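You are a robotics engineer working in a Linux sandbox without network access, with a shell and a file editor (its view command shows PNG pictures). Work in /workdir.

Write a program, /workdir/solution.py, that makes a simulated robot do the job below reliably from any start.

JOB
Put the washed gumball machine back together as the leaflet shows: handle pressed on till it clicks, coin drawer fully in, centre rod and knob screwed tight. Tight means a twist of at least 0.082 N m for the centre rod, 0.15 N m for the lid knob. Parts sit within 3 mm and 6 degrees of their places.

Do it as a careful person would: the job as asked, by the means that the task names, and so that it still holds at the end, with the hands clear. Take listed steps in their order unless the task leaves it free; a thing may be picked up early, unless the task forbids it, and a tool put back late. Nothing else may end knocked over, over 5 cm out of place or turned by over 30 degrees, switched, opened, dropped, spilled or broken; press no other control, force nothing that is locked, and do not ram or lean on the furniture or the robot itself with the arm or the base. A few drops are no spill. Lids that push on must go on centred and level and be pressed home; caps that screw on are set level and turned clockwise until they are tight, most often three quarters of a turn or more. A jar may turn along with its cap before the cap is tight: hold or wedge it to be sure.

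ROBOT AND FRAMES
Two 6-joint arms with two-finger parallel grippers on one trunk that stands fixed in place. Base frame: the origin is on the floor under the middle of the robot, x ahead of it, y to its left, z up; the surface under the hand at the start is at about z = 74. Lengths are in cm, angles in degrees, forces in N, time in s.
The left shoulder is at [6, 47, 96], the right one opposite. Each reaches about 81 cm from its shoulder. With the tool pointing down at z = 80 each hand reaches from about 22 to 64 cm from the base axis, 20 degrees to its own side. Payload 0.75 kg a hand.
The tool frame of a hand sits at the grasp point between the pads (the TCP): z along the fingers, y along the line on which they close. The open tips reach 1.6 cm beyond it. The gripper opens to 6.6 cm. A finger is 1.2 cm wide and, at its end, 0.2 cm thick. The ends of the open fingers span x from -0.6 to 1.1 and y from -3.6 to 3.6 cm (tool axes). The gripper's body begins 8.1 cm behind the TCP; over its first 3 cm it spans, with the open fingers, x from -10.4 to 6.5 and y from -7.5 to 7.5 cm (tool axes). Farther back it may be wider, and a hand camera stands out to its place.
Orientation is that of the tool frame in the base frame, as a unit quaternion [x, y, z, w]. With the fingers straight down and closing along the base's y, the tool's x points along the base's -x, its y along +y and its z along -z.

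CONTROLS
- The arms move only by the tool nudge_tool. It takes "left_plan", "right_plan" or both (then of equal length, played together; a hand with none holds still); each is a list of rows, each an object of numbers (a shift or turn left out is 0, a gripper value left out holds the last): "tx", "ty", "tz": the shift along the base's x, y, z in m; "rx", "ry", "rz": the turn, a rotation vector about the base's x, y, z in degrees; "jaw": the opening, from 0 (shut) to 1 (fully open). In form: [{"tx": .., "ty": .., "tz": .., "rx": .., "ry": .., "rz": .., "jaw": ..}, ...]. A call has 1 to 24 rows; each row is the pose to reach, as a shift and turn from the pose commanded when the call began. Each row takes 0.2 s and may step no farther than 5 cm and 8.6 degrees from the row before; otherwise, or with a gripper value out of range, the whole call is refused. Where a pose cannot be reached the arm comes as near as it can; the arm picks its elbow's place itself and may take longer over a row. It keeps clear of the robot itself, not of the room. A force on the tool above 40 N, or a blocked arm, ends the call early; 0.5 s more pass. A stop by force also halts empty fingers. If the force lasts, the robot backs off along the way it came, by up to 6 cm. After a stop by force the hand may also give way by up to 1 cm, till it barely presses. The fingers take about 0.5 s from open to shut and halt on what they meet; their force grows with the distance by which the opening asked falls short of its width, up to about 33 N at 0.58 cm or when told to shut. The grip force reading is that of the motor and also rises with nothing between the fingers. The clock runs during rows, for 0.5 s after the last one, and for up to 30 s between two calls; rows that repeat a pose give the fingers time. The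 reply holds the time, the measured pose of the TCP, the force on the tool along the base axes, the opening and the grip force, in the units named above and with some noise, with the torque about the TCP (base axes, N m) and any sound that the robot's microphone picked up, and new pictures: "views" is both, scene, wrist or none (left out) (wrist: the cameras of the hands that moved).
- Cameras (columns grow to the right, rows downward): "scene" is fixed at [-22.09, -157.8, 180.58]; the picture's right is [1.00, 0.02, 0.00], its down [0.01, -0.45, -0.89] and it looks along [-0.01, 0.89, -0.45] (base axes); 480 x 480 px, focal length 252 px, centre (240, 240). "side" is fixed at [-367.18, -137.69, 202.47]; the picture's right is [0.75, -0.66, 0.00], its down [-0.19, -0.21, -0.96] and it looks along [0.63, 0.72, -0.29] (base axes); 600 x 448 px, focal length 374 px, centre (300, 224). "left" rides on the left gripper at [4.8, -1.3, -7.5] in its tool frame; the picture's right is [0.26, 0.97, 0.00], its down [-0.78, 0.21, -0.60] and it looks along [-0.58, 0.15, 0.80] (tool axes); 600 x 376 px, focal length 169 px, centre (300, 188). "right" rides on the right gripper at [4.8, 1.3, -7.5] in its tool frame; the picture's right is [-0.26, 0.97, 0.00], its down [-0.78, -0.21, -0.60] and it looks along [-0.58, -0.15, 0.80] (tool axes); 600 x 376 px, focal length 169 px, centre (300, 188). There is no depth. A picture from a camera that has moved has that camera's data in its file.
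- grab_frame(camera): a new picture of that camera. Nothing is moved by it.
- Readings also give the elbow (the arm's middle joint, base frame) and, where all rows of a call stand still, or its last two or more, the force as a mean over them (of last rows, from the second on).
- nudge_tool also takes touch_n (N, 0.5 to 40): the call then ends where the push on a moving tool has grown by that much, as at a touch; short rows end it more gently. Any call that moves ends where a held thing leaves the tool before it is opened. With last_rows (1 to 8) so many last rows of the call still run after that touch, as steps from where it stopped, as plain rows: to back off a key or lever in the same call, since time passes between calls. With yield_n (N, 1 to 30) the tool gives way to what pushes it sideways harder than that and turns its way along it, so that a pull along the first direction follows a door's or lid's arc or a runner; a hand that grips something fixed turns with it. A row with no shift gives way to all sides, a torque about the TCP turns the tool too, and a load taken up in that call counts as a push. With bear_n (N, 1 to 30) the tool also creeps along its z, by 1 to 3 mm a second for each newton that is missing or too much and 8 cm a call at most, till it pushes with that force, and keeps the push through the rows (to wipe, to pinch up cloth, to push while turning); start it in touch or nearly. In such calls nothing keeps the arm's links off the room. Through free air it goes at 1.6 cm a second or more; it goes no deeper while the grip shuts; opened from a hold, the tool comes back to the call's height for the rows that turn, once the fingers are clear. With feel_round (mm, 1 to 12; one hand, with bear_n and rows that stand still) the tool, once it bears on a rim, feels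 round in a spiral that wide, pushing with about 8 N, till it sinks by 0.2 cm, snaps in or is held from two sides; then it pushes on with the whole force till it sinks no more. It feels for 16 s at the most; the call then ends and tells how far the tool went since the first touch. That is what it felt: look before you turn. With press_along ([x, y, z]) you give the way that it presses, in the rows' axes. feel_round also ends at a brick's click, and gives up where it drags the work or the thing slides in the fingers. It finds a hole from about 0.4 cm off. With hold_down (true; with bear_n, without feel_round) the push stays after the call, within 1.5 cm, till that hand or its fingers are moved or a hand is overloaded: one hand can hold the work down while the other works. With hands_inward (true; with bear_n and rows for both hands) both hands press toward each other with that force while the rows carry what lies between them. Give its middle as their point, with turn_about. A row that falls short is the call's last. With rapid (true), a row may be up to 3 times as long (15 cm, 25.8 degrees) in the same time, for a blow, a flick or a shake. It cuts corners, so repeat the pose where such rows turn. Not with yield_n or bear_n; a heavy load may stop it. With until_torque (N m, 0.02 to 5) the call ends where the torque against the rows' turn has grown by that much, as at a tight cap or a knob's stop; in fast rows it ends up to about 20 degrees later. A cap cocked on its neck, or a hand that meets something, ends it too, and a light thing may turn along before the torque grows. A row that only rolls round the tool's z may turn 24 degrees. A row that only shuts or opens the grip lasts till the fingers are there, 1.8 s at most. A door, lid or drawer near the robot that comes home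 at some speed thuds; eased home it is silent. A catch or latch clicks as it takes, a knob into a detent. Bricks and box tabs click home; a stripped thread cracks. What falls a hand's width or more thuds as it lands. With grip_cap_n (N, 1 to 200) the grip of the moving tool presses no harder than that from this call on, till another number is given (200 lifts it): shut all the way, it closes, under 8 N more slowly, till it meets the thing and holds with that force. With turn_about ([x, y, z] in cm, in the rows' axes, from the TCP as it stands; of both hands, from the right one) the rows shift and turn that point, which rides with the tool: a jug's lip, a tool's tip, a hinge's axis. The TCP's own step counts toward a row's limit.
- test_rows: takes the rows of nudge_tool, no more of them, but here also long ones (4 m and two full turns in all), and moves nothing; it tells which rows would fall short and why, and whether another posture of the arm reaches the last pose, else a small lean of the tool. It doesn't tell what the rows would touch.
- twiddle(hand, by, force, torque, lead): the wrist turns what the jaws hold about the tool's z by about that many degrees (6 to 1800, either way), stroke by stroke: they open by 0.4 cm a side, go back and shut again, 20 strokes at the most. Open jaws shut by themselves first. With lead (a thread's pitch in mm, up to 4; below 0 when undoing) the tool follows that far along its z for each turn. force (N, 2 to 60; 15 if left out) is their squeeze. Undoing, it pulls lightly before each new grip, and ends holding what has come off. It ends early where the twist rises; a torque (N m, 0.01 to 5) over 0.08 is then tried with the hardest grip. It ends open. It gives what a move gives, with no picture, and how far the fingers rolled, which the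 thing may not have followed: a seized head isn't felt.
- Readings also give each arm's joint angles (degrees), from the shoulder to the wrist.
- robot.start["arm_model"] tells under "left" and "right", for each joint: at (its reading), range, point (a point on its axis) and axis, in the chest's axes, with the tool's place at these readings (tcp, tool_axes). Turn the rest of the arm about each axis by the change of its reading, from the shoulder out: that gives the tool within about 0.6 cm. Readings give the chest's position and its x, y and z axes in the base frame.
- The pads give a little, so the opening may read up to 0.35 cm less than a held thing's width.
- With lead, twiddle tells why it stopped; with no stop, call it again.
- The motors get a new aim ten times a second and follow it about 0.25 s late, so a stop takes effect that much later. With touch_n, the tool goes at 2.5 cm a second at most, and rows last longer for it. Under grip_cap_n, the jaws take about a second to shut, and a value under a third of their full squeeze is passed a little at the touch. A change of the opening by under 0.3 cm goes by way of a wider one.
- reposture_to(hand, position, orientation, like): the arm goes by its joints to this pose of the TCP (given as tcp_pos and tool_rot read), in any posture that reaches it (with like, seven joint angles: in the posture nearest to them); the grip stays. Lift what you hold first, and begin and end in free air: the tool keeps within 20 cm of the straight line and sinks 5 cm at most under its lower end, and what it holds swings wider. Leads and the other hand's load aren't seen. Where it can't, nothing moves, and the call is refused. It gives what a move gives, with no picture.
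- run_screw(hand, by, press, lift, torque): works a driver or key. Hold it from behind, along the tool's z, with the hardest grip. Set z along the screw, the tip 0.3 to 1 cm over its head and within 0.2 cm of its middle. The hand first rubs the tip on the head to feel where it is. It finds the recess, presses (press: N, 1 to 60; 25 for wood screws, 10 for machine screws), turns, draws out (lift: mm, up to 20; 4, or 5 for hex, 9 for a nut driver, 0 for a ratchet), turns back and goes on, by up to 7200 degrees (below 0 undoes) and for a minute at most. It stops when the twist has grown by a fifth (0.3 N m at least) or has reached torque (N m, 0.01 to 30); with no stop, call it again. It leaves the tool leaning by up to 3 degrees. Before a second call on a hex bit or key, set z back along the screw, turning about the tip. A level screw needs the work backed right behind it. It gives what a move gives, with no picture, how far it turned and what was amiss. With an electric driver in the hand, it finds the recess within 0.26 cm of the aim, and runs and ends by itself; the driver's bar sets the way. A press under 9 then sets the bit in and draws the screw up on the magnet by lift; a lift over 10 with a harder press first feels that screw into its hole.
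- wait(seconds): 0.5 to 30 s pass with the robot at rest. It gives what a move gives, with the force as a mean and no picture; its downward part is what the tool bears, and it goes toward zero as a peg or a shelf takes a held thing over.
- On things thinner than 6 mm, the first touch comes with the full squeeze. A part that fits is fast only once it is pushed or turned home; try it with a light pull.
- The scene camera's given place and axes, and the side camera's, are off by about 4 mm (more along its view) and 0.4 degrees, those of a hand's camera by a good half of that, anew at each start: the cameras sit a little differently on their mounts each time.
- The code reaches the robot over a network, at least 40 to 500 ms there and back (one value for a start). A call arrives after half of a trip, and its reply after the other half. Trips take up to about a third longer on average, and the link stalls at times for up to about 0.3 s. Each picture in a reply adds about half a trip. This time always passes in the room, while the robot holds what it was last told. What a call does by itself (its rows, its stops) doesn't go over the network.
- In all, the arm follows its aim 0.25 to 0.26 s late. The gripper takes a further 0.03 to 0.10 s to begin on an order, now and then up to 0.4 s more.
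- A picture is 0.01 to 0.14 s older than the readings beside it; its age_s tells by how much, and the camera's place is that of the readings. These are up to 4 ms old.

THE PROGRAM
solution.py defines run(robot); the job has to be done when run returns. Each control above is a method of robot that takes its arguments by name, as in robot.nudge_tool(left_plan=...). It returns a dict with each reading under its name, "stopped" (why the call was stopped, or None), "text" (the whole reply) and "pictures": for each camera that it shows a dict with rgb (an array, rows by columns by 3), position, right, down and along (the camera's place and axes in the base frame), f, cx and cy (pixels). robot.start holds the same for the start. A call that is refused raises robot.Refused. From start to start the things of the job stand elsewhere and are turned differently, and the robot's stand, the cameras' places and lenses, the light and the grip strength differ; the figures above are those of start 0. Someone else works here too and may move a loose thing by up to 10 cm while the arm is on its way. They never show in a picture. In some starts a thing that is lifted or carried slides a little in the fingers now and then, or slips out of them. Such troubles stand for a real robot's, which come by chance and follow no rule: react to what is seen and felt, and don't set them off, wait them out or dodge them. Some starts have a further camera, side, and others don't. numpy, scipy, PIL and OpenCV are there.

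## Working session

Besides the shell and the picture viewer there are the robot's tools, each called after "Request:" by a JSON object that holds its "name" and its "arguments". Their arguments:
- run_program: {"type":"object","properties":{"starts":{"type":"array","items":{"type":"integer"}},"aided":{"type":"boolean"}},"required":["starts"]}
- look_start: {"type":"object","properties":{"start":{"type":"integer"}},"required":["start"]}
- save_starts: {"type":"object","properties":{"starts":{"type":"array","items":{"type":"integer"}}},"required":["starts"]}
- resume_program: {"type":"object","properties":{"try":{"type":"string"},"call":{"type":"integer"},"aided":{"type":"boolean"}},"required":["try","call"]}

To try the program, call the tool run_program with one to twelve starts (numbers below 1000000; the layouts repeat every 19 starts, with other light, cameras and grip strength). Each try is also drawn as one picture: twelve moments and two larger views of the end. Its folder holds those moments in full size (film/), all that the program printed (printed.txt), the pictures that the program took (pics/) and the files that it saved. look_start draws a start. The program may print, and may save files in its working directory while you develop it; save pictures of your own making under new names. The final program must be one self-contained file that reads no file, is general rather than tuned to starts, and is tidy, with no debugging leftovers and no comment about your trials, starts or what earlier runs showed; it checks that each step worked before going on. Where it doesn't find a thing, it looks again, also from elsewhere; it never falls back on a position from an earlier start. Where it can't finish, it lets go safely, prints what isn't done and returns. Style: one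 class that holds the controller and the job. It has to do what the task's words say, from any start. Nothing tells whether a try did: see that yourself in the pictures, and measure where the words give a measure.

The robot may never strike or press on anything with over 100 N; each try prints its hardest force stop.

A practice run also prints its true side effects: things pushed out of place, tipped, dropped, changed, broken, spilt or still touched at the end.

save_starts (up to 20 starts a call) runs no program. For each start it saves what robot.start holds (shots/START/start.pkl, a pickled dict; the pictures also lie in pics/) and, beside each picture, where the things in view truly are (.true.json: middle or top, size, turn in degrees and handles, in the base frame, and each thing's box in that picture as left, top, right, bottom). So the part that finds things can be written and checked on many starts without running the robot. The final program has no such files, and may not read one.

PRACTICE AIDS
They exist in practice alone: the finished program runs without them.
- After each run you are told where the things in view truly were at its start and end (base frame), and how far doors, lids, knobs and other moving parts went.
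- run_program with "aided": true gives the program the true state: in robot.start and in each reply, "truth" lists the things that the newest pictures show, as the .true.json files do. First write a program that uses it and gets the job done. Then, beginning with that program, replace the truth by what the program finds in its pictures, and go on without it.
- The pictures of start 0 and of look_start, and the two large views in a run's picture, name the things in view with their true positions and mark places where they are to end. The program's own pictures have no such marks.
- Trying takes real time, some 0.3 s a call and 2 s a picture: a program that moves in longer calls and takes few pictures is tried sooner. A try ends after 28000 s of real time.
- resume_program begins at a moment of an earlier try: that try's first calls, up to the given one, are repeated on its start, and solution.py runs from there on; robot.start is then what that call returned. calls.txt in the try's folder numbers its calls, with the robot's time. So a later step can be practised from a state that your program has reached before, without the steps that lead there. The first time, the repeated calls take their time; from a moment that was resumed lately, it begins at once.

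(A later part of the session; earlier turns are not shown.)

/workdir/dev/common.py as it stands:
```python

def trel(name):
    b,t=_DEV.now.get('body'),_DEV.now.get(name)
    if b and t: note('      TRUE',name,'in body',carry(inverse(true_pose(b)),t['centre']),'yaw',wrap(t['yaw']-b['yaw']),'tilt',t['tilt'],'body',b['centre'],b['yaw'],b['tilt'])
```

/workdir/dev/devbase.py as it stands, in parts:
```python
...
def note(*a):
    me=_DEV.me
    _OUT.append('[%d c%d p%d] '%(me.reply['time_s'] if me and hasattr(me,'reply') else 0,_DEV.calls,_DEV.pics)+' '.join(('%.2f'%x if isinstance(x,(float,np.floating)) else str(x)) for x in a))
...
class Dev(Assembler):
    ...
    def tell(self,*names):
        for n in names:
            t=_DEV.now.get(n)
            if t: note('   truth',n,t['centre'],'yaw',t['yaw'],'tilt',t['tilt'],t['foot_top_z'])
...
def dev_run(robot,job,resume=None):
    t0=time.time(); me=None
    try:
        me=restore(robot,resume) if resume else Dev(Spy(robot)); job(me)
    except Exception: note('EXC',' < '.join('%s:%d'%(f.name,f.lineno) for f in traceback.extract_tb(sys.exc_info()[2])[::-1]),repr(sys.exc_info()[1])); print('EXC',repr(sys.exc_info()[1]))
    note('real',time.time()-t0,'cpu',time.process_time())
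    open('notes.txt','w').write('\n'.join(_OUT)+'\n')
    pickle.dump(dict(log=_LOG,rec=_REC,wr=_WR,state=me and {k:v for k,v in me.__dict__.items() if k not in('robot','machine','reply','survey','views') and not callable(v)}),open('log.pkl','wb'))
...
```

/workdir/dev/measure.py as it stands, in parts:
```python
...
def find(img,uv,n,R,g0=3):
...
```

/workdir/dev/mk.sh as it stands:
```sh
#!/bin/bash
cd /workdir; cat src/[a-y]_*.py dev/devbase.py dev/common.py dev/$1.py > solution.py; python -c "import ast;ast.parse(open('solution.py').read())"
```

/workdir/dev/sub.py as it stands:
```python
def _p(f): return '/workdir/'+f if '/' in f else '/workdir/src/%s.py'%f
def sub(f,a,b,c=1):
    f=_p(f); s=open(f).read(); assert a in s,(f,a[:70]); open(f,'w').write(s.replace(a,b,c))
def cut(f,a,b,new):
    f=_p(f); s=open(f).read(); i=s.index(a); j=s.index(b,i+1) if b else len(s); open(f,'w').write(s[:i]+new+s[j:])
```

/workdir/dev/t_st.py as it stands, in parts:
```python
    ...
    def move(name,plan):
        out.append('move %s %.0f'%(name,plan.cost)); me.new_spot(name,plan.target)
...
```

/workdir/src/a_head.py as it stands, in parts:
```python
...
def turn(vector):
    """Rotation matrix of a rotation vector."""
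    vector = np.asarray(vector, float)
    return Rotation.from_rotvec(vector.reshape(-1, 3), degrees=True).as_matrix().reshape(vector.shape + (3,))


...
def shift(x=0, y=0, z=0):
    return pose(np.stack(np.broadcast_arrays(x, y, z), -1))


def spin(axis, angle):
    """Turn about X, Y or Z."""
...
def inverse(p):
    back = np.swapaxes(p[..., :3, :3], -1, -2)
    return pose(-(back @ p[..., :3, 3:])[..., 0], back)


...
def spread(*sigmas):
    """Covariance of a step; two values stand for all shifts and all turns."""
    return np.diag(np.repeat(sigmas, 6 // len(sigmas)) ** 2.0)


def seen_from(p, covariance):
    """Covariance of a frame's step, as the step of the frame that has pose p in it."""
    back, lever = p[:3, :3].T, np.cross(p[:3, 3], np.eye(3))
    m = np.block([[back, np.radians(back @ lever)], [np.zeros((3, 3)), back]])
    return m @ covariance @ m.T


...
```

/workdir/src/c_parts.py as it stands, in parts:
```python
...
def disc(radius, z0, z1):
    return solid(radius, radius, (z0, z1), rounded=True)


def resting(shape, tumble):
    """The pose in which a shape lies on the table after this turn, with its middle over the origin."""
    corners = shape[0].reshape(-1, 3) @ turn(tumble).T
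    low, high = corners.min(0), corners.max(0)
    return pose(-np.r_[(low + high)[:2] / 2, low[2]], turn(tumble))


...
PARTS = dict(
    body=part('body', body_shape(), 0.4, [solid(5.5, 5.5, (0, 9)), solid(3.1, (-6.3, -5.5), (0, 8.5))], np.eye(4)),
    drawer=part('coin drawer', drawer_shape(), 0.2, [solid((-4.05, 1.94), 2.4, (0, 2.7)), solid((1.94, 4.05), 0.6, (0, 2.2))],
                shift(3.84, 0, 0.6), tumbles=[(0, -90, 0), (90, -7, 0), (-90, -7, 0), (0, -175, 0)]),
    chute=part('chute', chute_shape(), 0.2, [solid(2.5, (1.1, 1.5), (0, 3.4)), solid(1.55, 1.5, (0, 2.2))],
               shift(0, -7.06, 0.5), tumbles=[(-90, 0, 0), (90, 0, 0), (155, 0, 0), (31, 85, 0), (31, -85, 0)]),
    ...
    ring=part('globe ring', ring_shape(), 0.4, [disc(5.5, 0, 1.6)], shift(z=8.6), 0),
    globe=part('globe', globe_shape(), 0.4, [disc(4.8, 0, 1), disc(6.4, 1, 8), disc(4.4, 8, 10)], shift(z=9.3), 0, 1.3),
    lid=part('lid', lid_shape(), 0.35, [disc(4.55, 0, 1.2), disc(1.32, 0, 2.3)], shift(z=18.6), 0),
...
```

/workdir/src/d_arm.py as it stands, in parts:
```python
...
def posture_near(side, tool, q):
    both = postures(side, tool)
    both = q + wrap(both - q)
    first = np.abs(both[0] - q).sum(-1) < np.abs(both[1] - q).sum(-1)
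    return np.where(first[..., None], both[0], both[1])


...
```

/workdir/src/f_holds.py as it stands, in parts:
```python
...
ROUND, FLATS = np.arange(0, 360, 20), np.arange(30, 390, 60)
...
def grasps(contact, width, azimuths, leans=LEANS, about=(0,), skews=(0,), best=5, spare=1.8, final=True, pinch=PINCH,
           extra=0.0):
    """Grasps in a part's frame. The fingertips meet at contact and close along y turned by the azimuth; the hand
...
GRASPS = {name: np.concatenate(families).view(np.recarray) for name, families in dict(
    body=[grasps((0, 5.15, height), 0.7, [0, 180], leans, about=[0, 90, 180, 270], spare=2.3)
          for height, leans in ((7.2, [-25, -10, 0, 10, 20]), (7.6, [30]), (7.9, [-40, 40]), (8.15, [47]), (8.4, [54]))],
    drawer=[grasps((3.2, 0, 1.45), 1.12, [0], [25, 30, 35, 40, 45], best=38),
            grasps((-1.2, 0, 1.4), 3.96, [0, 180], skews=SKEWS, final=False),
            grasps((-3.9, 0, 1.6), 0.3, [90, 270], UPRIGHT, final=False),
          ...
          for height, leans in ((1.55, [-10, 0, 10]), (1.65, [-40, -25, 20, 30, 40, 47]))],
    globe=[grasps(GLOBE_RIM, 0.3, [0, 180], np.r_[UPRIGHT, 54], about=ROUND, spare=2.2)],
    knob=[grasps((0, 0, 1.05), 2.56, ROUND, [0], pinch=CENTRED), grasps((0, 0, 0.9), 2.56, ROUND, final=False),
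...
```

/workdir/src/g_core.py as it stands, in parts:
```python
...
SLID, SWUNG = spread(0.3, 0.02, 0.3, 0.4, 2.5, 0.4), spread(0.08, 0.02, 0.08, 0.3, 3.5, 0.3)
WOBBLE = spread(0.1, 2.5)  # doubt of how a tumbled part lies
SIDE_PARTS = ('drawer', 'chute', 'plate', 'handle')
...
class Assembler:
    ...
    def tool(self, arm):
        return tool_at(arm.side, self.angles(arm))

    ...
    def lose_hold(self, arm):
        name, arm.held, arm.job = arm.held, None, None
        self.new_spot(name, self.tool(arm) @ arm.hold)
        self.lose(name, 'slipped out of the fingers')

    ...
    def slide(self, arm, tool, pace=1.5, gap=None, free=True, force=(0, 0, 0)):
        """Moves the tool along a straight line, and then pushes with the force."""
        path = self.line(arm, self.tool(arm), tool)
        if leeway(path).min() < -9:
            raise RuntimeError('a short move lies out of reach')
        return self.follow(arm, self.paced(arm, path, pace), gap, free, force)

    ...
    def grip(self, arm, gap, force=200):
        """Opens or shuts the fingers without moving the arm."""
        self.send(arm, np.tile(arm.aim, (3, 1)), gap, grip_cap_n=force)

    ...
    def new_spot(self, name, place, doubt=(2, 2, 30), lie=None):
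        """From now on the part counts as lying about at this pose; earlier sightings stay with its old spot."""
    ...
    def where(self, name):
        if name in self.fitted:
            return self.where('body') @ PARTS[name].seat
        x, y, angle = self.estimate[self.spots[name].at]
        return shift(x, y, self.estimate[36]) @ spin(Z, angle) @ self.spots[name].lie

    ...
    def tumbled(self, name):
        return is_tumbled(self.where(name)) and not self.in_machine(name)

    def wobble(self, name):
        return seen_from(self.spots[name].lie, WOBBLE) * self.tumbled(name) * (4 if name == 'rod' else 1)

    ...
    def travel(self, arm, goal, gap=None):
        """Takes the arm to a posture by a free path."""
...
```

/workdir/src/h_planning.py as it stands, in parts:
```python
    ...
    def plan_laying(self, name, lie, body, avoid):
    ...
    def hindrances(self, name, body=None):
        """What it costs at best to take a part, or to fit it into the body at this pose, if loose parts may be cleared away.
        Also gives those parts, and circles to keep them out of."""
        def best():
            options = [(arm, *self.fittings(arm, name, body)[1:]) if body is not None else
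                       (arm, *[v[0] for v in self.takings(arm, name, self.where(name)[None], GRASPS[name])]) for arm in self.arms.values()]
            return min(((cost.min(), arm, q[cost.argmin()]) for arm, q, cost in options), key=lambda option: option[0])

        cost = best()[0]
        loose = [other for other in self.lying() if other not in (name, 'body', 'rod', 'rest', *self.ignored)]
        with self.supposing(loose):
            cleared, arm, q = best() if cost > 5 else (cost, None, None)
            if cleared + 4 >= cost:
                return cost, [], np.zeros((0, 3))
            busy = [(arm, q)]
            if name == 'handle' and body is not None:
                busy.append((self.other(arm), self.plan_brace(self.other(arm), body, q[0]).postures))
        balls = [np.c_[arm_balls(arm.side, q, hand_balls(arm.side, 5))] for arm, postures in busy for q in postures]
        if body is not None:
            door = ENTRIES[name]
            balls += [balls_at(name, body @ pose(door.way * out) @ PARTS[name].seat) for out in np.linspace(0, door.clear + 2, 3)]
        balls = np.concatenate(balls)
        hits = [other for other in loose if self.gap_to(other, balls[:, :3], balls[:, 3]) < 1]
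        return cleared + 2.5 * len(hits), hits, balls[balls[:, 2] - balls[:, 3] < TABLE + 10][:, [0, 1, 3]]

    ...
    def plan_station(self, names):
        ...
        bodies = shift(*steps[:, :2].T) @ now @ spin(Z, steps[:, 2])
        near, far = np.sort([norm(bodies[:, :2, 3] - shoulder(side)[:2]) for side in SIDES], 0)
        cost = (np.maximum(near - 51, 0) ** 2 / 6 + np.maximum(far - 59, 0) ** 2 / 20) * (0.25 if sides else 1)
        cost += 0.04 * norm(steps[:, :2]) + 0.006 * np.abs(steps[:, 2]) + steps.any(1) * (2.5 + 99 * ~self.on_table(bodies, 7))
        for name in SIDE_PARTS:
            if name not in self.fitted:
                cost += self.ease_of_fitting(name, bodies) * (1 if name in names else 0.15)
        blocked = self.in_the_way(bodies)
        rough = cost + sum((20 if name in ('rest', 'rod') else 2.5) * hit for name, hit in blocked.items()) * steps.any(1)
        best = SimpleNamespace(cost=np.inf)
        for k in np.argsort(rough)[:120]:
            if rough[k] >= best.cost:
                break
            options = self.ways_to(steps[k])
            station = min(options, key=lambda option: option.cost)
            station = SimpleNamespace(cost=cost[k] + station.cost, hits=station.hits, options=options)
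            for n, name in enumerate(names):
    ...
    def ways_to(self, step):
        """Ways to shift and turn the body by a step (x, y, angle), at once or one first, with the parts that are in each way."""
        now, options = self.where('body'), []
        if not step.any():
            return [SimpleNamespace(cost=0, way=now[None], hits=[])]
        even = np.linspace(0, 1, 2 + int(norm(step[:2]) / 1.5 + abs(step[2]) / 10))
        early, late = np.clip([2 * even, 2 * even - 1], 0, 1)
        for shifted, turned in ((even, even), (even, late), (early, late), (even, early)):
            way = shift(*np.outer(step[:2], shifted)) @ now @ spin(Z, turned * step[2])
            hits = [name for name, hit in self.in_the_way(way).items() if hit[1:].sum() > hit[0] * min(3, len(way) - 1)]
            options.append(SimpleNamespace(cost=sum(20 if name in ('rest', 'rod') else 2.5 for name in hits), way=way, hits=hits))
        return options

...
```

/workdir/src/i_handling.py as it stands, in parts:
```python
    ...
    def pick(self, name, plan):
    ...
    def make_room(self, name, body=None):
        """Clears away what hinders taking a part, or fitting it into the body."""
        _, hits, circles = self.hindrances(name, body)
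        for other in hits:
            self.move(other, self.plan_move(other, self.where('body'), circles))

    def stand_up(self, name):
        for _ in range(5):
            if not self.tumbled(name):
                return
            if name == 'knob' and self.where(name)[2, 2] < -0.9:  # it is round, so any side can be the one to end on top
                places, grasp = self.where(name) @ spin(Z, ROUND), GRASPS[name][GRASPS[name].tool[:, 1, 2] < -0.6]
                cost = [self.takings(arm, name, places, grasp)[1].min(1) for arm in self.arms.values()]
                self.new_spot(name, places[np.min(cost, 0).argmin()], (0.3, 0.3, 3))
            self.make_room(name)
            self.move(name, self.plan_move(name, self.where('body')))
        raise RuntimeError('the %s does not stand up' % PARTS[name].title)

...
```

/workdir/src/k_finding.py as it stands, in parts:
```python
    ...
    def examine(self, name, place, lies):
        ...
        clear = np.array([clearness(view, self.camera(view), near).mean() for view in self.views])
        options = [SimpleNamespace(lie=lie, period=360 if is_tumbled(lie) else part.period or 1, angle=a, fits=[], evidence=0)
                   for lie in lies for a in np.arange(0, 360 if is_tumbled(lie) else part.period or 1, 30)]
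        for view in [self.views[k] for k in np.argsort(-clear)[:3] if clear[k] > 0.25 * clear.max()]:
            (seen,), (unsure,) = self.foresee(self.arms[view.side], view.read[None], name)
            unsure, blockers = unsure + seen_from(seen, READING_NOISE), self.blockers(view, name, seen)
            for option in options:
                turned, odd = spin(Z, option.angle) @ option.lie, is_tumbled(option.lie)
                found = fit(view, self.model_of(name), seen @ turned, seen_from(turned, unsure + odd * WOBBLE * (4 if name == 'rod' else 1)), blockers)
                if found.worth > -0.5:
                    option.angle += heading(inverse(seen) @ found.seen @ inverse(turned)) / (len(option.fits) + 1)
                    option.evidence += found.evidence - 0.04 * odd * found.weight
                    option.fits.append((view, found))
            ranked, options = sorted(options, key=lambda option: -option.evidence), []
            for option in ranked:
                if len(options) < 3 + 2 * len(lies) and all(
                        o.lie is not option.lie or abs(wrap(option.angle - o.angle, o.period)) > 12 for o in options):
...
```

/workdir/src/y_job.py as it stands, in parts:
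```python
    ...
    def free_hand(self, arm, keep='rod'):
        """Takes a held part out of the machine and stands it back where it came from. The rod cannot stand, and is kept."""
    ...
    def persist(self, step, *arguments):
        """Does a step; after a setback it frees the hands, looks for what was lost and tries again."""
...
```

```bash
cd /workdir; python3 - <<'E'
exec(open('/workdir/dev/sub.py').read())
sub('c_parts',"corners = shape[0].reshape(-1, 3) @ turn(tumble).T","corners = np.r_[shape[0].reshape(-1, 3), shape[1][:, :3]] @ turn(tumble).T")
sub('c_parts',"disc(4.4, 8, 10)], shift(z=9.3), 0, 1.3),","disc(4.4, 8, 10)], shift(z=9.3), 0, 1.3,\n               tumbles=[(95, 0, 0), (180, 0, 0)]),")
sub('f_holds',"about=ROUND, spare=2.2)],","about=ROUND, spare=2.2),\n           grasps((0, 4.65, 0.3), 0.3, [0, 180], [130, 140, 220, 230], about=[90, 270], best=180, spare=2.2, final=False)],")
sub('i_handling',"if name == 'knob' and self.where(name)[2, 2] < -0.9:","if not PARTS[name].period and self.where(name)[2, 2] < -0.9:")
sub('g_core',"WOBBLE = spread(0.1, 2.5)  # doubt of how a tumbled part lies","WOBBLE = {name: spread(0.1, 2.5) * (4 if name in ('rod', 'globe') else 1) for name in PARTS}  # doubt of how a tumbled part lies\nCLEARING = {**dict.fromkeys(PARTS, 2.5), 'globe': 4.5, 'rod': 20, 'rest': 20}  # the cost of a part's being in the way")
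sub('g_core',"seen_from(self.spots[name].lie, WOBBLE) * self.tumbled(name) * (4 if name == 'rod' else 1)","seen_from(self.spots[name].lie, WOBBLE[name]) * self.tumbled(name)")
sub('k_finding',"odd * WOBBLE * (4 if name == 'rod' else 1)","odd * WOBBLE[name]")
sub('h_planning',"sum((20 if name in ('rest', 'rod') else 2.5) * hit for","sum(CLEARING[name] * hit for")
sub('h_planning',"sum(20 if name in ('rest', 'rod') else 2.5 for name in hits)","sum(map(CLEARING.get, hits))")
sub('h_planning',"cleared + 2.5 * len(hits)","cleared + sum(map(CLEARING.get, hits))")
E
grep -n WOBBLE src/*.py | cut -c1-150; cat > dev/xg.py <<'E'
def job(me):
    me.random=np.random.default_rng(int(me.robot.start['right_tcp_pos'][0]*100)); me.persist(me.survey); me.persist(me.map_table)
    for arm in reversed(me.arms.values()): me.persist(me.calibrate,arm)
    name='globe'
    for seq in ([1,2],[1],[0]):
        note('TEST',name,seq)
        try:
            for k,i in enumerate(seq):
                me.make_room(name)
                def lay():
                    best=None
                    for a in range(0,360,60 if not me.tumbled(name) else 360):
                        me.new_spot(name,me.where(name)@spin(Z,60*(a>0)),(.3,.3,3)); p=me.plan_laying(name,PARTS[name].lies[i],me.where('body'),np.zeros((0,3)))
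                        if best is None or p.cost<best[0].cost: best=p,me.spots[name]
                    me.spots[name]=best[1]; return best[0]
                G=GRASPS[name]
                if i==1: GRASPS[name]=G[(G.tool[:,1,2]<-.45)]
                try: plan=lay()
                finally: GRASPS[name]=G
                if k<len(seq)-1 or not np.isfinite(plan.cost):
                    try: me.move(name,plan)
                    except RuntimeError as e: note('setup',e); me.free_hand(plan.arm); me.find(name)
                    continue
                arm=plan.arm; me.pick(name,plan); me.travel(arm,posture_near(arm.side,shift(z=3)@plan.target@inverse(arm.hold),plan.there))
                me.slide(arm,shift(z=.7 if i else 9)@plan.target@inverse(arm.hold))
            arm.held=None; me.grip(arm,arm.gap+2); arm.held=name; me.lose_hold(arm)
        except RuntimeError as e: note('setup',e)
        me.robot.wait(seconds=1)
        try:
            for arm in me.arms.values(): me.free_hand(arm)
            me.persist(lambda:0)
        except RuntimeError as e: note('FAILED',name); print('FAILED',name); return
        note('END',name); me.tell(name)
def run(robot): dev_run(robot,job)
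E
dev/mk.sh xg; python3 -c "
exec(open('/workdir/dev/off.py').read()); print(np.array(PARTS['globe'].lies))"
```

```text
src/g_core.py:10:WOBBLE = {name: spread(0.1, 2.5) * (4 if name in ('rod', 'globe') else 1) for name in PARTS}  # doubt of how a tumbled part lies
src/g_core.py:225:        return seen_from(self.spots[name].lie, WOBBLE[name]) * self.tumbled(name)
src/k_finding.py:64:                found = fit(view, self.model_of(name), seen @ turned, seen_from(turned, unsure + odd * WOBBLE[name]), blockers)
[[[ 1.    0.    0.    0.  ]
  [ 0.    1.    0.    0.  ]
  [ 0.    0.    1.    0.  ]
  [ 0.    0.    0.    1.  ]]

 [[ 1.    0.    0.   -0.05]
  [ 0.   -0.09 -1.    4.95]
  [ 0.    1.   -0.09  6.6 ]
  [ 0.    0.    0.    1.  ]]

 [[ 1.    0.    0.   -0.05]
  [ 0.   -1.   -0.    0.  ]
  [ 0.    0.   -1.    9.92]
  [ 0.    0.    0.    1.  ]]]
```

Request:
{"name": "run_program", "arguments": {"starts": [0,15,12], "aided": true}}

```text
start 0: the program ran to its end; ended at 1069 s after 301 calls; force stops 0; side effects: none; picture: runs/042_start0/film.png
truly, at the start (base frame, cm): gumball machine body middle [43.9, -4.8, 78.5], turned -8.0 degrees; coin drawer middle [36.2, -29.2, 75.3], turned -167.0 degrees; gumball chute middle [62.3, 0.1, 75.7], turned 102.0 degrees; coin plate middle [45.8, -16.7, 74.8], turned -74.0 degrees; dispensing wheel middle [36.5, 14.1, 75.0], turned -152.0 degrees; baffle plate middle [61.0, -30.3, 74.7], turned 98.0 degrees; globe ring middle [58.9, 29.9, 74.8], turned 136.0 degrees; gumball globe middle [55.9, 14.1, 79.0], turned 1.0 degrees; globe lid middle [37.7, 40.3, 75.1], turned 162.0 degrees; turning handle middle [62.7, -18.0, 75.2], turned 129.0 degrees; centre rod middle [47.3, -26.9, 81.9],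 turned -68.0 degrees; rod rest middle [47.3, -26.9, 75.5], turned -68.0 degrees
truly, at the end (base frame, cm): gumball machine body middle [43.9, -4.8, 78.5], turned -8.0 degrees; coin drawer middle [36.2, -29.2, 75.3], turned -167.0 degrees; gumball chute middle [62.3, 0.1, 75.7], turned 102.0 degrees; coin plate middle [45.8, -16.7, 74.8], turned -74.0 degrees; dispensing wheel middle [36.5, 14.1, 75.0], turned -152.0 degrees; baffle plate middle [61.0, -30.3, 74.7], turned 98.0 degrees; globe ring middle [58.9, 29.9, 74.8], turned 136.0 degrees; gumball globe middle [44.6, 30.0, 80.0], turned -81.0 degrees; globe lid middle [37.7, 40.3, 75.1], turned 162.0 degrees; turning handle middle [62.7, -18.0, 75.2], turned 129.0 degrees; centre rod middle [47.3, -26.9, 81.9], turned -68.0 degrees; lid knob middle [53.7, -7.2, 74.9], turned 40.0 degrees; folded teal t-shirt middle [42.1, 64.0, 77.1], turned -89.0 degrees; folded teal t-shirt middle [42.0, 63.2, 75.0], turned -91.0 degrees; yellow t-shirt middle [66.2, 63.7, 77.3]
T414 the globe is not where it was
T486 the globe was missed
T602 the globe is not where it was
T717 the globe is not where it was
T807 the globe is not where it was
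T918 the globe is not where it was
T980 the globe was missed
T1068 the globe is not where it was
FAILED globe

start 15: the program ran to its end; ended at 519 s after 171 calls; force stops 3, the hardest at 50 N; side effects: none; picture: runs/042_start15/film.png
truly, at the start (base frame, cm): gumball machine body middle [52.9, -18.4, 78.5], turned -155.0 degrees; coin drawer middle [30.1, -13.0, 75.3], turned -170.0 degrees; gumball chute middle [32.3, -2.3, 75.7], turned -51.0 degrees; coin plate middle [38.7, -31.1, 74.8], turned 74.0 degrees; dispensing wheel middle [44.1, 16.6, 75.0], turned -127.0 degrees; baffle plate middle [53.5, -45.5, 74.7], turned -38.0 degrees; globe ring middle [60.3, 18.7, 74.8], turned -107.0 degrees; gumball globe middle [51.4, -1.0, 79.0], turned 96.0 degrees; globe lid middle [33.5, 30.7, 75.1], turned -164.0 degrees; turning handle middle [32.2, -25.5, 75.2], turned 93.0 degrees; centre rod middle [56.2, -31.0, 81.9], turned -88.0 degrees; lid knob middle [34.5, -20.6, 74.9], turned -96.0 degrees; rod rest middle [56.2, -31.0, 75.5], turned -88.0 degrees
truly, at the end (base frame, cm): gumball machine body middle [52.9, -18.4, 78.5], turned -155.0 degrees; coin drawer middle [30.1, -13.0, 75.3], turned -170.0 degrees; gumball chute middle [32.3, -2.3, 75.7], turned -51.0 degrees; coin plate middle [38.0, -30.8, 74.8], turned 67.0 degrees; dispensing wheel middle [44.1, 16.6, 75.0], turned -127.0 degrees; baffle plate middle [53.8, -45.8, 74.7], turned -38.0 degrees; globe ring middle [60.3, 18.7, 74.8], turned -107.0 degrees; gumball globe middle [35.6, -47.9, 79.0], turned -64.0 degrees; globe lid middle [33.5, 30.7, 75.1], turned -164.0 degrees; turning handle middle [32.2, -25.5, 75.2], turned 93.0 degrees; centre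 rod middle [56.2, -31.0, 81.9], turned -88.0 degrees; lid knob middle [34.5, -20.6, 74.9], turned -96.0 degrees; folded teal t-shirt middle [37.1, 54.0, 77.1], turned -89.0 degrees; folded teal t-shirt middle [37.0, 53.2, 75.0], turned -91.0 degrees
T272 the globe is not where it was

start 12: the program ran to its end; ended at 1323 s after 451 calls; force stops 0; side effects: none; picture: runs/042_start12/film.png
truly, at the start (base frame, cm): gumball machine body middle [63.7, -18.8, 78.5], turned 71.0 degrees; coin drawer middle [49.2, -54.8, 75.3], turned -15.0 degrees; gumball chute middle [45.8, -45.3, 75.7], turned 13.0 degrees; coin plate middle [45.2, -33.4, 74.8], turned 133.0 degrees; dispensing wheel middle [36.1, -1.0, 75.0], turned -7.0 degrees; globe ring middle [58.7, 23.5, 74.8], turned -169.0 degrees; gumball globe middle [57.3, 4.5, 79.0], turned 20.0 degrees; globe lid middle [34.7, 16.3, 75.1], turned 161.0 degrees; turning handle middle [38.5, -34.3, 75.2], turned -61.0 degrees; centre rod middle [59.3, -34.2, 81.9], turned -69.0 degrees; lid knob middle [31.8, -55.4, 74.9], turned -153.0 degrees; rod rest middle [59.3, -34.2, 75.5], turned -69.0 degrees
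truly, at the end (base frame, cm): gumball machine body middle [63.7, -18.8, 78.5], turned 71.0 degrees; coin plate middle [45.2, -33.4, 74.8], turned 133.0 degrees; dispensing wheel middle [36.1, -0.9, 75.0], turned -7.0 degrees; baffle plate middle [64.5, -59.2, 74.7], turned 138.0 degrees; globe ring middle [58.7, 23.5, 74.8], turned -169.0 degrees; gumball globe middle [33.2, -27.0, 80.0], turned -124.0 degrees; globe lid middle [34.7, 16.3, 75.1], turned 161.0 degrees; turning handle middle [38.6, -34.5, 75.2], turned -60.0 degrees; centre rod middle [59.3, -34.2, 81.9], turned -69.0 degrees; lid knob middle [31.8, -55.4, 74.9], turned -153.0 degrees; rod rest middle [59.3, -34.2, 75.5], turned -69.0 degrees; folded teal t-shirt middle [42.1, 44.0, 77.1], turned -89.0 degrees; folded teal t-shirt middle [42.0, 43.2, 75.0], turned -91.0 degrees
T785 the globe is not where it was
T863 the globe was missed
T940 the globe was missed
T1020 the globe was missed
T1081 the globe was missed
T1166 the globe slipped out of the fingers
T1233 the globe was missed
T1323 the globe was missed
FAILED globe
```

```bash
cd /workdir; for r in 0 15 12; do echo == $r; grep -v -E "head pan|   fit |offset|examine|FIND|found" runs/042_start$r/notes.txt | cut -c1-150 | sed -n '/TEST/,$p' | sed 's/views.*//; s/lose <.*//' | head -62; done
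```

```text
== 0
[151 c48 p18] TEST globe [1, 2]
[151 c48 p18] MOVE globe 4.34 [40.99 23.47] up [ 0.    1.   -0.09]
[151 c48 p18]   take globe left lean 30.00 cost 4.34
[191 c58 p20]     gap 0.43 of 0.30
[219 c69 p23]    truth globe [41.9, 28.7, 80.1] yaw 161.00 tilt 100 [71.8, 88.4]
[219 c69 p23]   take globe left lean 140.00 cost 19.21
[246 c81 p25]     gap 0.24 of 0.30
[260 c87 p26]   gaps [0.0, 2.23]
[260 c87 p26] setup the globe slipped out of the fingers
[271 c93 p27]   identify globe False lie [2] [51.72 14.4 ] -27.51 
[283 c95 p28]   identify globe False lie [2] [51.56 14.38] -176.95 
[296 c97 p29]   identify globe False lie [2] [51.53 14.38] -152.14 
[320 c99 p30]   identify globe False lie [2] [51.58 14.35] -88.84 
[357 c107 p34]   identify globe False lie [2] [51.7  14.47] 84.76 
[357 c107 p34]    truth globe [51.8, 13.9, 79.0] yaw -76.00 tilt 180 [74.0, 84.0]
[357 c107 p34] MOVE globe 5.26 [39.24 22.78] up [ 0.    1.   -0.09]
[357 c107 p34]   take globe left lean 140.00 cost 5.26
[392 c114 p36]     gap 0.26 of 0.30
[414 c125 p39]   gaps [0.0, 2.04]
[414 c125 p39] TROUBLE the globe is not where it was 
[425 c130 p40]   identify globe True lie [1] [43.38 29.93] 2.41 
[457 c139 p44]   identify globe False lie [1] [43.55 29.97] -168.79 
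[457 c139 p44]    truth globe [43.8, 30.0, 80.0] yaw -78.00 tilt 122 [71.5, 88.6]
[457 c139 p44] MOVE globe 4.72 [43.64 28.2 ] up [0. 0. 1.]
[457 c139 p44]   take globe left lean 20.00 cost 4.72
[486 c147 p46]   gaps [0.0, 0.01]
[486 c147 p46] TROUBLE the globe was missed 
[504 c154 p47]    truth body [43.9, -4.8, 78.5] yaw -8.00 tilt 0 [74.0, 83.0]
[515 c157 p48]   identify globe False lie [1] [43.54 29.94] 1.90 
[524 c159 p49]   identify globe False lie [1] [43.44 29.96] 3.21 
[536 c161 p50]   identify globe False lie [1] [43.38 29.19] -116.96 
[550 c163 p51]   identify globe False lie [1] [43.27 29.77] 0.25 
[584 c172 p55]   identify globe False lie [1] [42.99 29.34] -157.07 
[584 c172 p55]    truth globe [43.7, 29.3, 80.0] yaw -73.00 tilt 122 [71.0, 89.1]
[584 c172 p55] MOVE globe 4.67 [43.04 27.56] up [0. 0. 1.]
[584 c172 p55]   take globe left lean 20.00 cost 4.67
[602 c175 p56]   gaps [0.0, 2.51]
[602 c175 p56] TROUBLE the globe is not where it was 
[613 c180 p57]   identify globe False lie [1] [43.64 29.66] -175.97 
[625 c182 p58]   identify globe False lie [1] [43.31 29.48] -176.83 
[637 c184 p59]   identify globe False lie [1] [43.41 29.41] 0.16 
[655 c186 p60]   identify globe False lie [1] [43.35 29.49] -175.03 
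[694 c196 p64]   identify globe False lie [1] [43.52 29.49] 155.34 
[694 c196 p64]    truth globe [43.7, 29.3, 80.0] yaw -73.00 tilt 122 [71.0, 89.1]
[694 c196 p64] MOVE globe 4.97 [43.23 28.14] up [0. 0. 1.]
[694 c196 p64]   take globe left lean 20.00 cost 4.97
[717 c201 p66]   gaps [0.0, 2.47]
[717 c201 p66] TROUBLE the globe is not where it was 
[730 c207 p67]   identify globe False lie [1] [43.3  30.26] -178.46 
[737 c209 p68]   identify globe False lie [1] [43.27 30.47] 179.41 
[749 c211 p69]   identify globe False lie [1] [43.33 29.37] -1.40 
[757 c213 p70]   identify globe False lie [1] [43.33 29.37] -1.04 
[789 c223 p74]   identify globe False lie [1] [43.2  29.11] -112.33 
[789 c223 p74]    truth globe [43.7, 29.3, 80.0] yaw -73.00 tilt 122 [71.0, 89.1]
[789 c223 p74] MOVE globe 7.51 [42.15 27.7 ] up [0. 0. 1.]
[789 c223 p74]   take globe left lean 40.00 cost 7.51
[807 c226 p75]   gaps [0.0, 2.49]
[807 c226 p75] TROUBLE the globe is not where it was 
[824 c233 p76]    truth body [43.9, -4.8, 78.5] yaw -8.00 tilt 0 [74.0, 83.0]
[835 c236 p77]   identify globe False lie [1] [43.41 30.71] 178.83 
[843 c238 p78]   identify globe False lie [1] [43.35 29.54] 178.13 
[855 c241 p79]   identify globe False lie [1] [43.15 30.33] 179.05 
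== 15
[151 c48 p18] TEST globe [1, 2]
[151 c48 p18] MOVE globe 4.05 [ 33.73 -45.54] up [ 0.    1.   -0.09]
[151 c48 p18]   take globe right lean 30.00 cost 4.05
[190 c58 p20]     gap 0.36 of 0.30
[222 c70 p23]    truth globe [35.2, -50.5, 80.2] yaw 14.00 tilt 100 [70.9, 89.6]
[222 c70 p23] MOVE globe inf [45.55 -2.52] up [ 0.  0. -1.]
[222 c70 p23] setup the globe is out of reach
[233 c75 p24]   identify globe True lie [1] [ 35.02 -49.97] 7.95 
[246 c79 p25]   <nudge_tool> stopped in row 6 (right hand): the force on the tool passed its limit at 46 N ; the commanded pose is now the measured on
[249 c81 p25]   <nudge_tool> stopped in row 6 (right hand): the force on the tool passed its limit at 43 N ; the commanded pose is now the measured on
[252 c83 p25]   <nudge_tool> stopped in row 5 (right hand): the force on the tool passed its limit at 50 N ; the commanded pose is now the measured on
[253 c83 p25] setup the right arm did not get where it was sent
[262 c88 p25] MOVE globe 1.87 [ 32.82 -46.16] up [0. 0. 1.]
[262 c88 p25]   take globe right lean 20.00 cost 1.87
[272 c91 p26]   gaps [2.53, 0.0]
[272 c91 p26] TROUBLE the globe is not where it was 
[283 c96 p27]   identify globe False
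[290 c98 p28]   identify globe False lie [1] [ 44. -42.] -33.18 
[305 c100 p29]   identify globe False lie [0] [ 46.5 -38.3] -0.48 
[314 c102 p30]   identify globe False lie [0] [ 46.44 -38.3 ] -1.03 
[340 c112 p34]   identify globe True lie [0] [ 46.17 -38.35] -0.67 
[340 c112 p34]    truth globe [46.6, -38.3, 79.0] yaw -85.00 tilt 0 [74.0, 84.0]
[340 c112 p34] END globe
[340 c112 p34]    truth globe [46.6, -38.3, 79.0] yaw -85.00 tilt 0 [74.0, 84.0]
[340 c112 p34] TEST globe [1]
[340 c112 p34]   take globe right lean 30.00 cost 3.37
[382 c121 p36]     gap 0.51 of 0.30
[398 c127 p37]   gaps [2.44, 0.0]
[398 c127 p37] setup the globe slipped out of the fingers
[410 c133 p38]   identify globe True lie [1] [ 33.48 -44.71] -6.63 
[444 c143 p42]   identify globe True lie [1] [ 33.72 -44.75] -7.93 
[444 c143 p42]    truth globe [34.2, -45.3, 80.1] yaw -15.00 tilt 100 [70.5, 89.7]
[444 c143 p42] MOVE globe 1.61 [ 35.05 -47.98] up [0. 0. 1.]
[444 c143 p42]   take globe right lean 10.00 cost 1.61
[469 c152 p44]     gap 0.40 of 0.30
[492 c163 p47]    truth globe [35.6, -47.9, 79.0] yaw -64.00 tilt 0 [74.0, 84.0]
[492 c163 p47] END globe
[492 c163 p47]    truth globe [35.6, -47.9, 79.0] yaw -64.00 tilt 0 [74.0, 84.0]
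[492 c163 p47] TEST globe [0]
[492 c163 p47]   take globe right lean 10.00 cost 0.85
[507 c165 p48] setup something has been moved
[518 c171 p49]    truth plate [38.0, -30.8, 74.8] yaw 67.00 tilt 0 [74.0, 75.7]
[518 c171 p49] END globe
[518 c171 p49]    truth globe [35.6, -47.9, 79.0] yaw -64.00 tilt 0 [74.0, 84.0]
[518 c171 p49] real 555.76 cpu 175.51
== 12
[156 c50 p18] TEST globe [1, 2]
[156 c50 p18] MOVE globe 5.13 [48.17  6.91] up [ 0.    1.   -0.09]
[156 c50 p18]   take globe left lean 30.00 cost 5.13
[198 c63 p20]     gap 0.38 of 0.30
[221 c74 p23]    truth globe [49.3, 12.1, 80.1] yaw -177.00 tilt 100 [70.5, 89.7]
[221 c74 p23]   take globe right lean 140.00 cost 18.81
[248 c87 p25]     gap 0.36 of 0.30
[263 c93 p26]   gaps [2.35, 2.14]
[263 c93 p26] setup the globe slipped out of the fingers
[282 c101 p27]   identify globe False lie [2] [50.7   3.89] -95.46 
[295 c103 p28]   identify globe False lie [2] [51.05  4.11] 6.20 
[308 c105 p29]   identify globe False lie [2] [50.88  4.18] -108.96 
[329 c107 p30]   identify globe False lie [2] [50.95  4.09] -91.06 
[355 c115 p34]   identify globe False lie [2] [50.95  4.3 ] -31.06 
[355 c115 p34] MOVE globe 5.66 [ 32.05 -15.37] up [ 0.    1.   -0.09]
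[355 c115 p34]   take globe right lean 220.00 cost 5.66
[398 c128 p36]     gap 0.35 of 0.30
[424 c140 p39]    truth globe [34.1, -20.1, 80.2] yaw 80.00 tilt 100 [72.2, 88.3]
[424 c140 p39] MOVE globe 4.13 [ 34.25 -18.87] up [0. 0. 1.]
[424 c140 p39]   take globe right lean 20.00 cost 4.13
[445 c148 p41]     gap 0.34 of 0.30
[467 c159 p44]    truth globe [33.7, -18.8, 79.0] yaw -49.00 tilt 0 [74.0, 84.0]
[467 c159 p44] END globe
[467 c159 p44]    truth globe [33.7, -18.8, 79.0] yaw -49.00 tilt 0 [74.0, 84.0]
[467 c159 p44] TEST globe [1]
[467 c159 p44]   take globe right lean 30.00 cost 3.41
[496 c167 p46]     gap 0.50 of 0.30
[511 c173 p47]   gaps [2.4, 6.56]
[511 c173 p47] setup the globe slipped out of the fingers
[523 c179 p48]   identify globe False lie [1] [ 28.56 -21.57] 51.79 
[533 c181 p49]   identify globe True lie [1] [ 29.26 -22.17] 53.03 
[562 c191 p53]   identify globe True lie [1] [ 29.07 -22.31] 53.40 
[562 c191 p53]    truth globe [28.1, -21.9, 80.3] yaw 51.00 tilt 88 [71.2, 89.4]
[562 c191 p53] MOVE globe 4.53 [ 35.18 -19.09] up [0. 0. 1.]
[562 c191 p53]   take globe right lean 20.00 cost 4.53
[587 c198 p55]     gap 0.40 of 0.30
[608 c209 p58]    truth globe [34.8, -19.0, 79.0] yaw 4.00 tilt 0 [74.0, 84.0]
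[608 c209 p58] END globe
[608 c209 p58]    truth globe [34.8, -19.0, 79.0] yaw 4.00 tilt 0 [74.0, 84.0]
[608 c209 p58] TEST globe [0]
[608 c209 p58]   take globe right lean 0.00 cost 2.94
[634 c218 p60]     gap 0.32 of 0.30
[646 c223 p61]   <nudge_tool> heard: thud
[647 c223 p61]   gaps [2.3, 6.56]
[647 c223 p61] setup the globe slipped out of the fingers
[657 c229 p62]   identify globe False
[664 c231 p63]   identify globe False
[672 c233 p64]   identify globe False
[679 c235 p65]   identify globe False
[688 c237 p66]   identify globe True lie [2] [48.18  2.14] -83.57 
[722 c248 p70]   identify globe False lie [2] [48.28  2.34] 62.27 
[722 c248 p70]    truth globe [47.8, 2.2, 79.0] yaw -23.00 tilt 180 [74.0, 84.0]
[722 c248 p70] MOVE globe 5.72 [ 38.37 -11.93] up [ 0.    1.   -0.09]
[722 c248 p70]   take globe left lean 220.00 cost 5.72
[761 c259 p72]     gap 0.36 of 0.30
[785 c270 p75]   gaps [0.02, 2.16]
[785 c270 p75] TROUBLE the globe is not where it was 
[803 c277 p76]   identify globe True lie [1] [ 40.03 -19.66] -158.58 
[837 c287 p80]   identify globe False lie [1] [ 40.04 -19.99] -142.42 
[837 c287 p80]    truth globe [39.9, -20.2, 80.0] yaw -178.00 tilt 122 [70.1, 90.0]
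[837 c287 p80] MOVE globe 5.05 [ 32.99 -20.75] up [0. 0. 1.]
[837 c287 p80]   take globe right lean 30.00 cost 5.05
```

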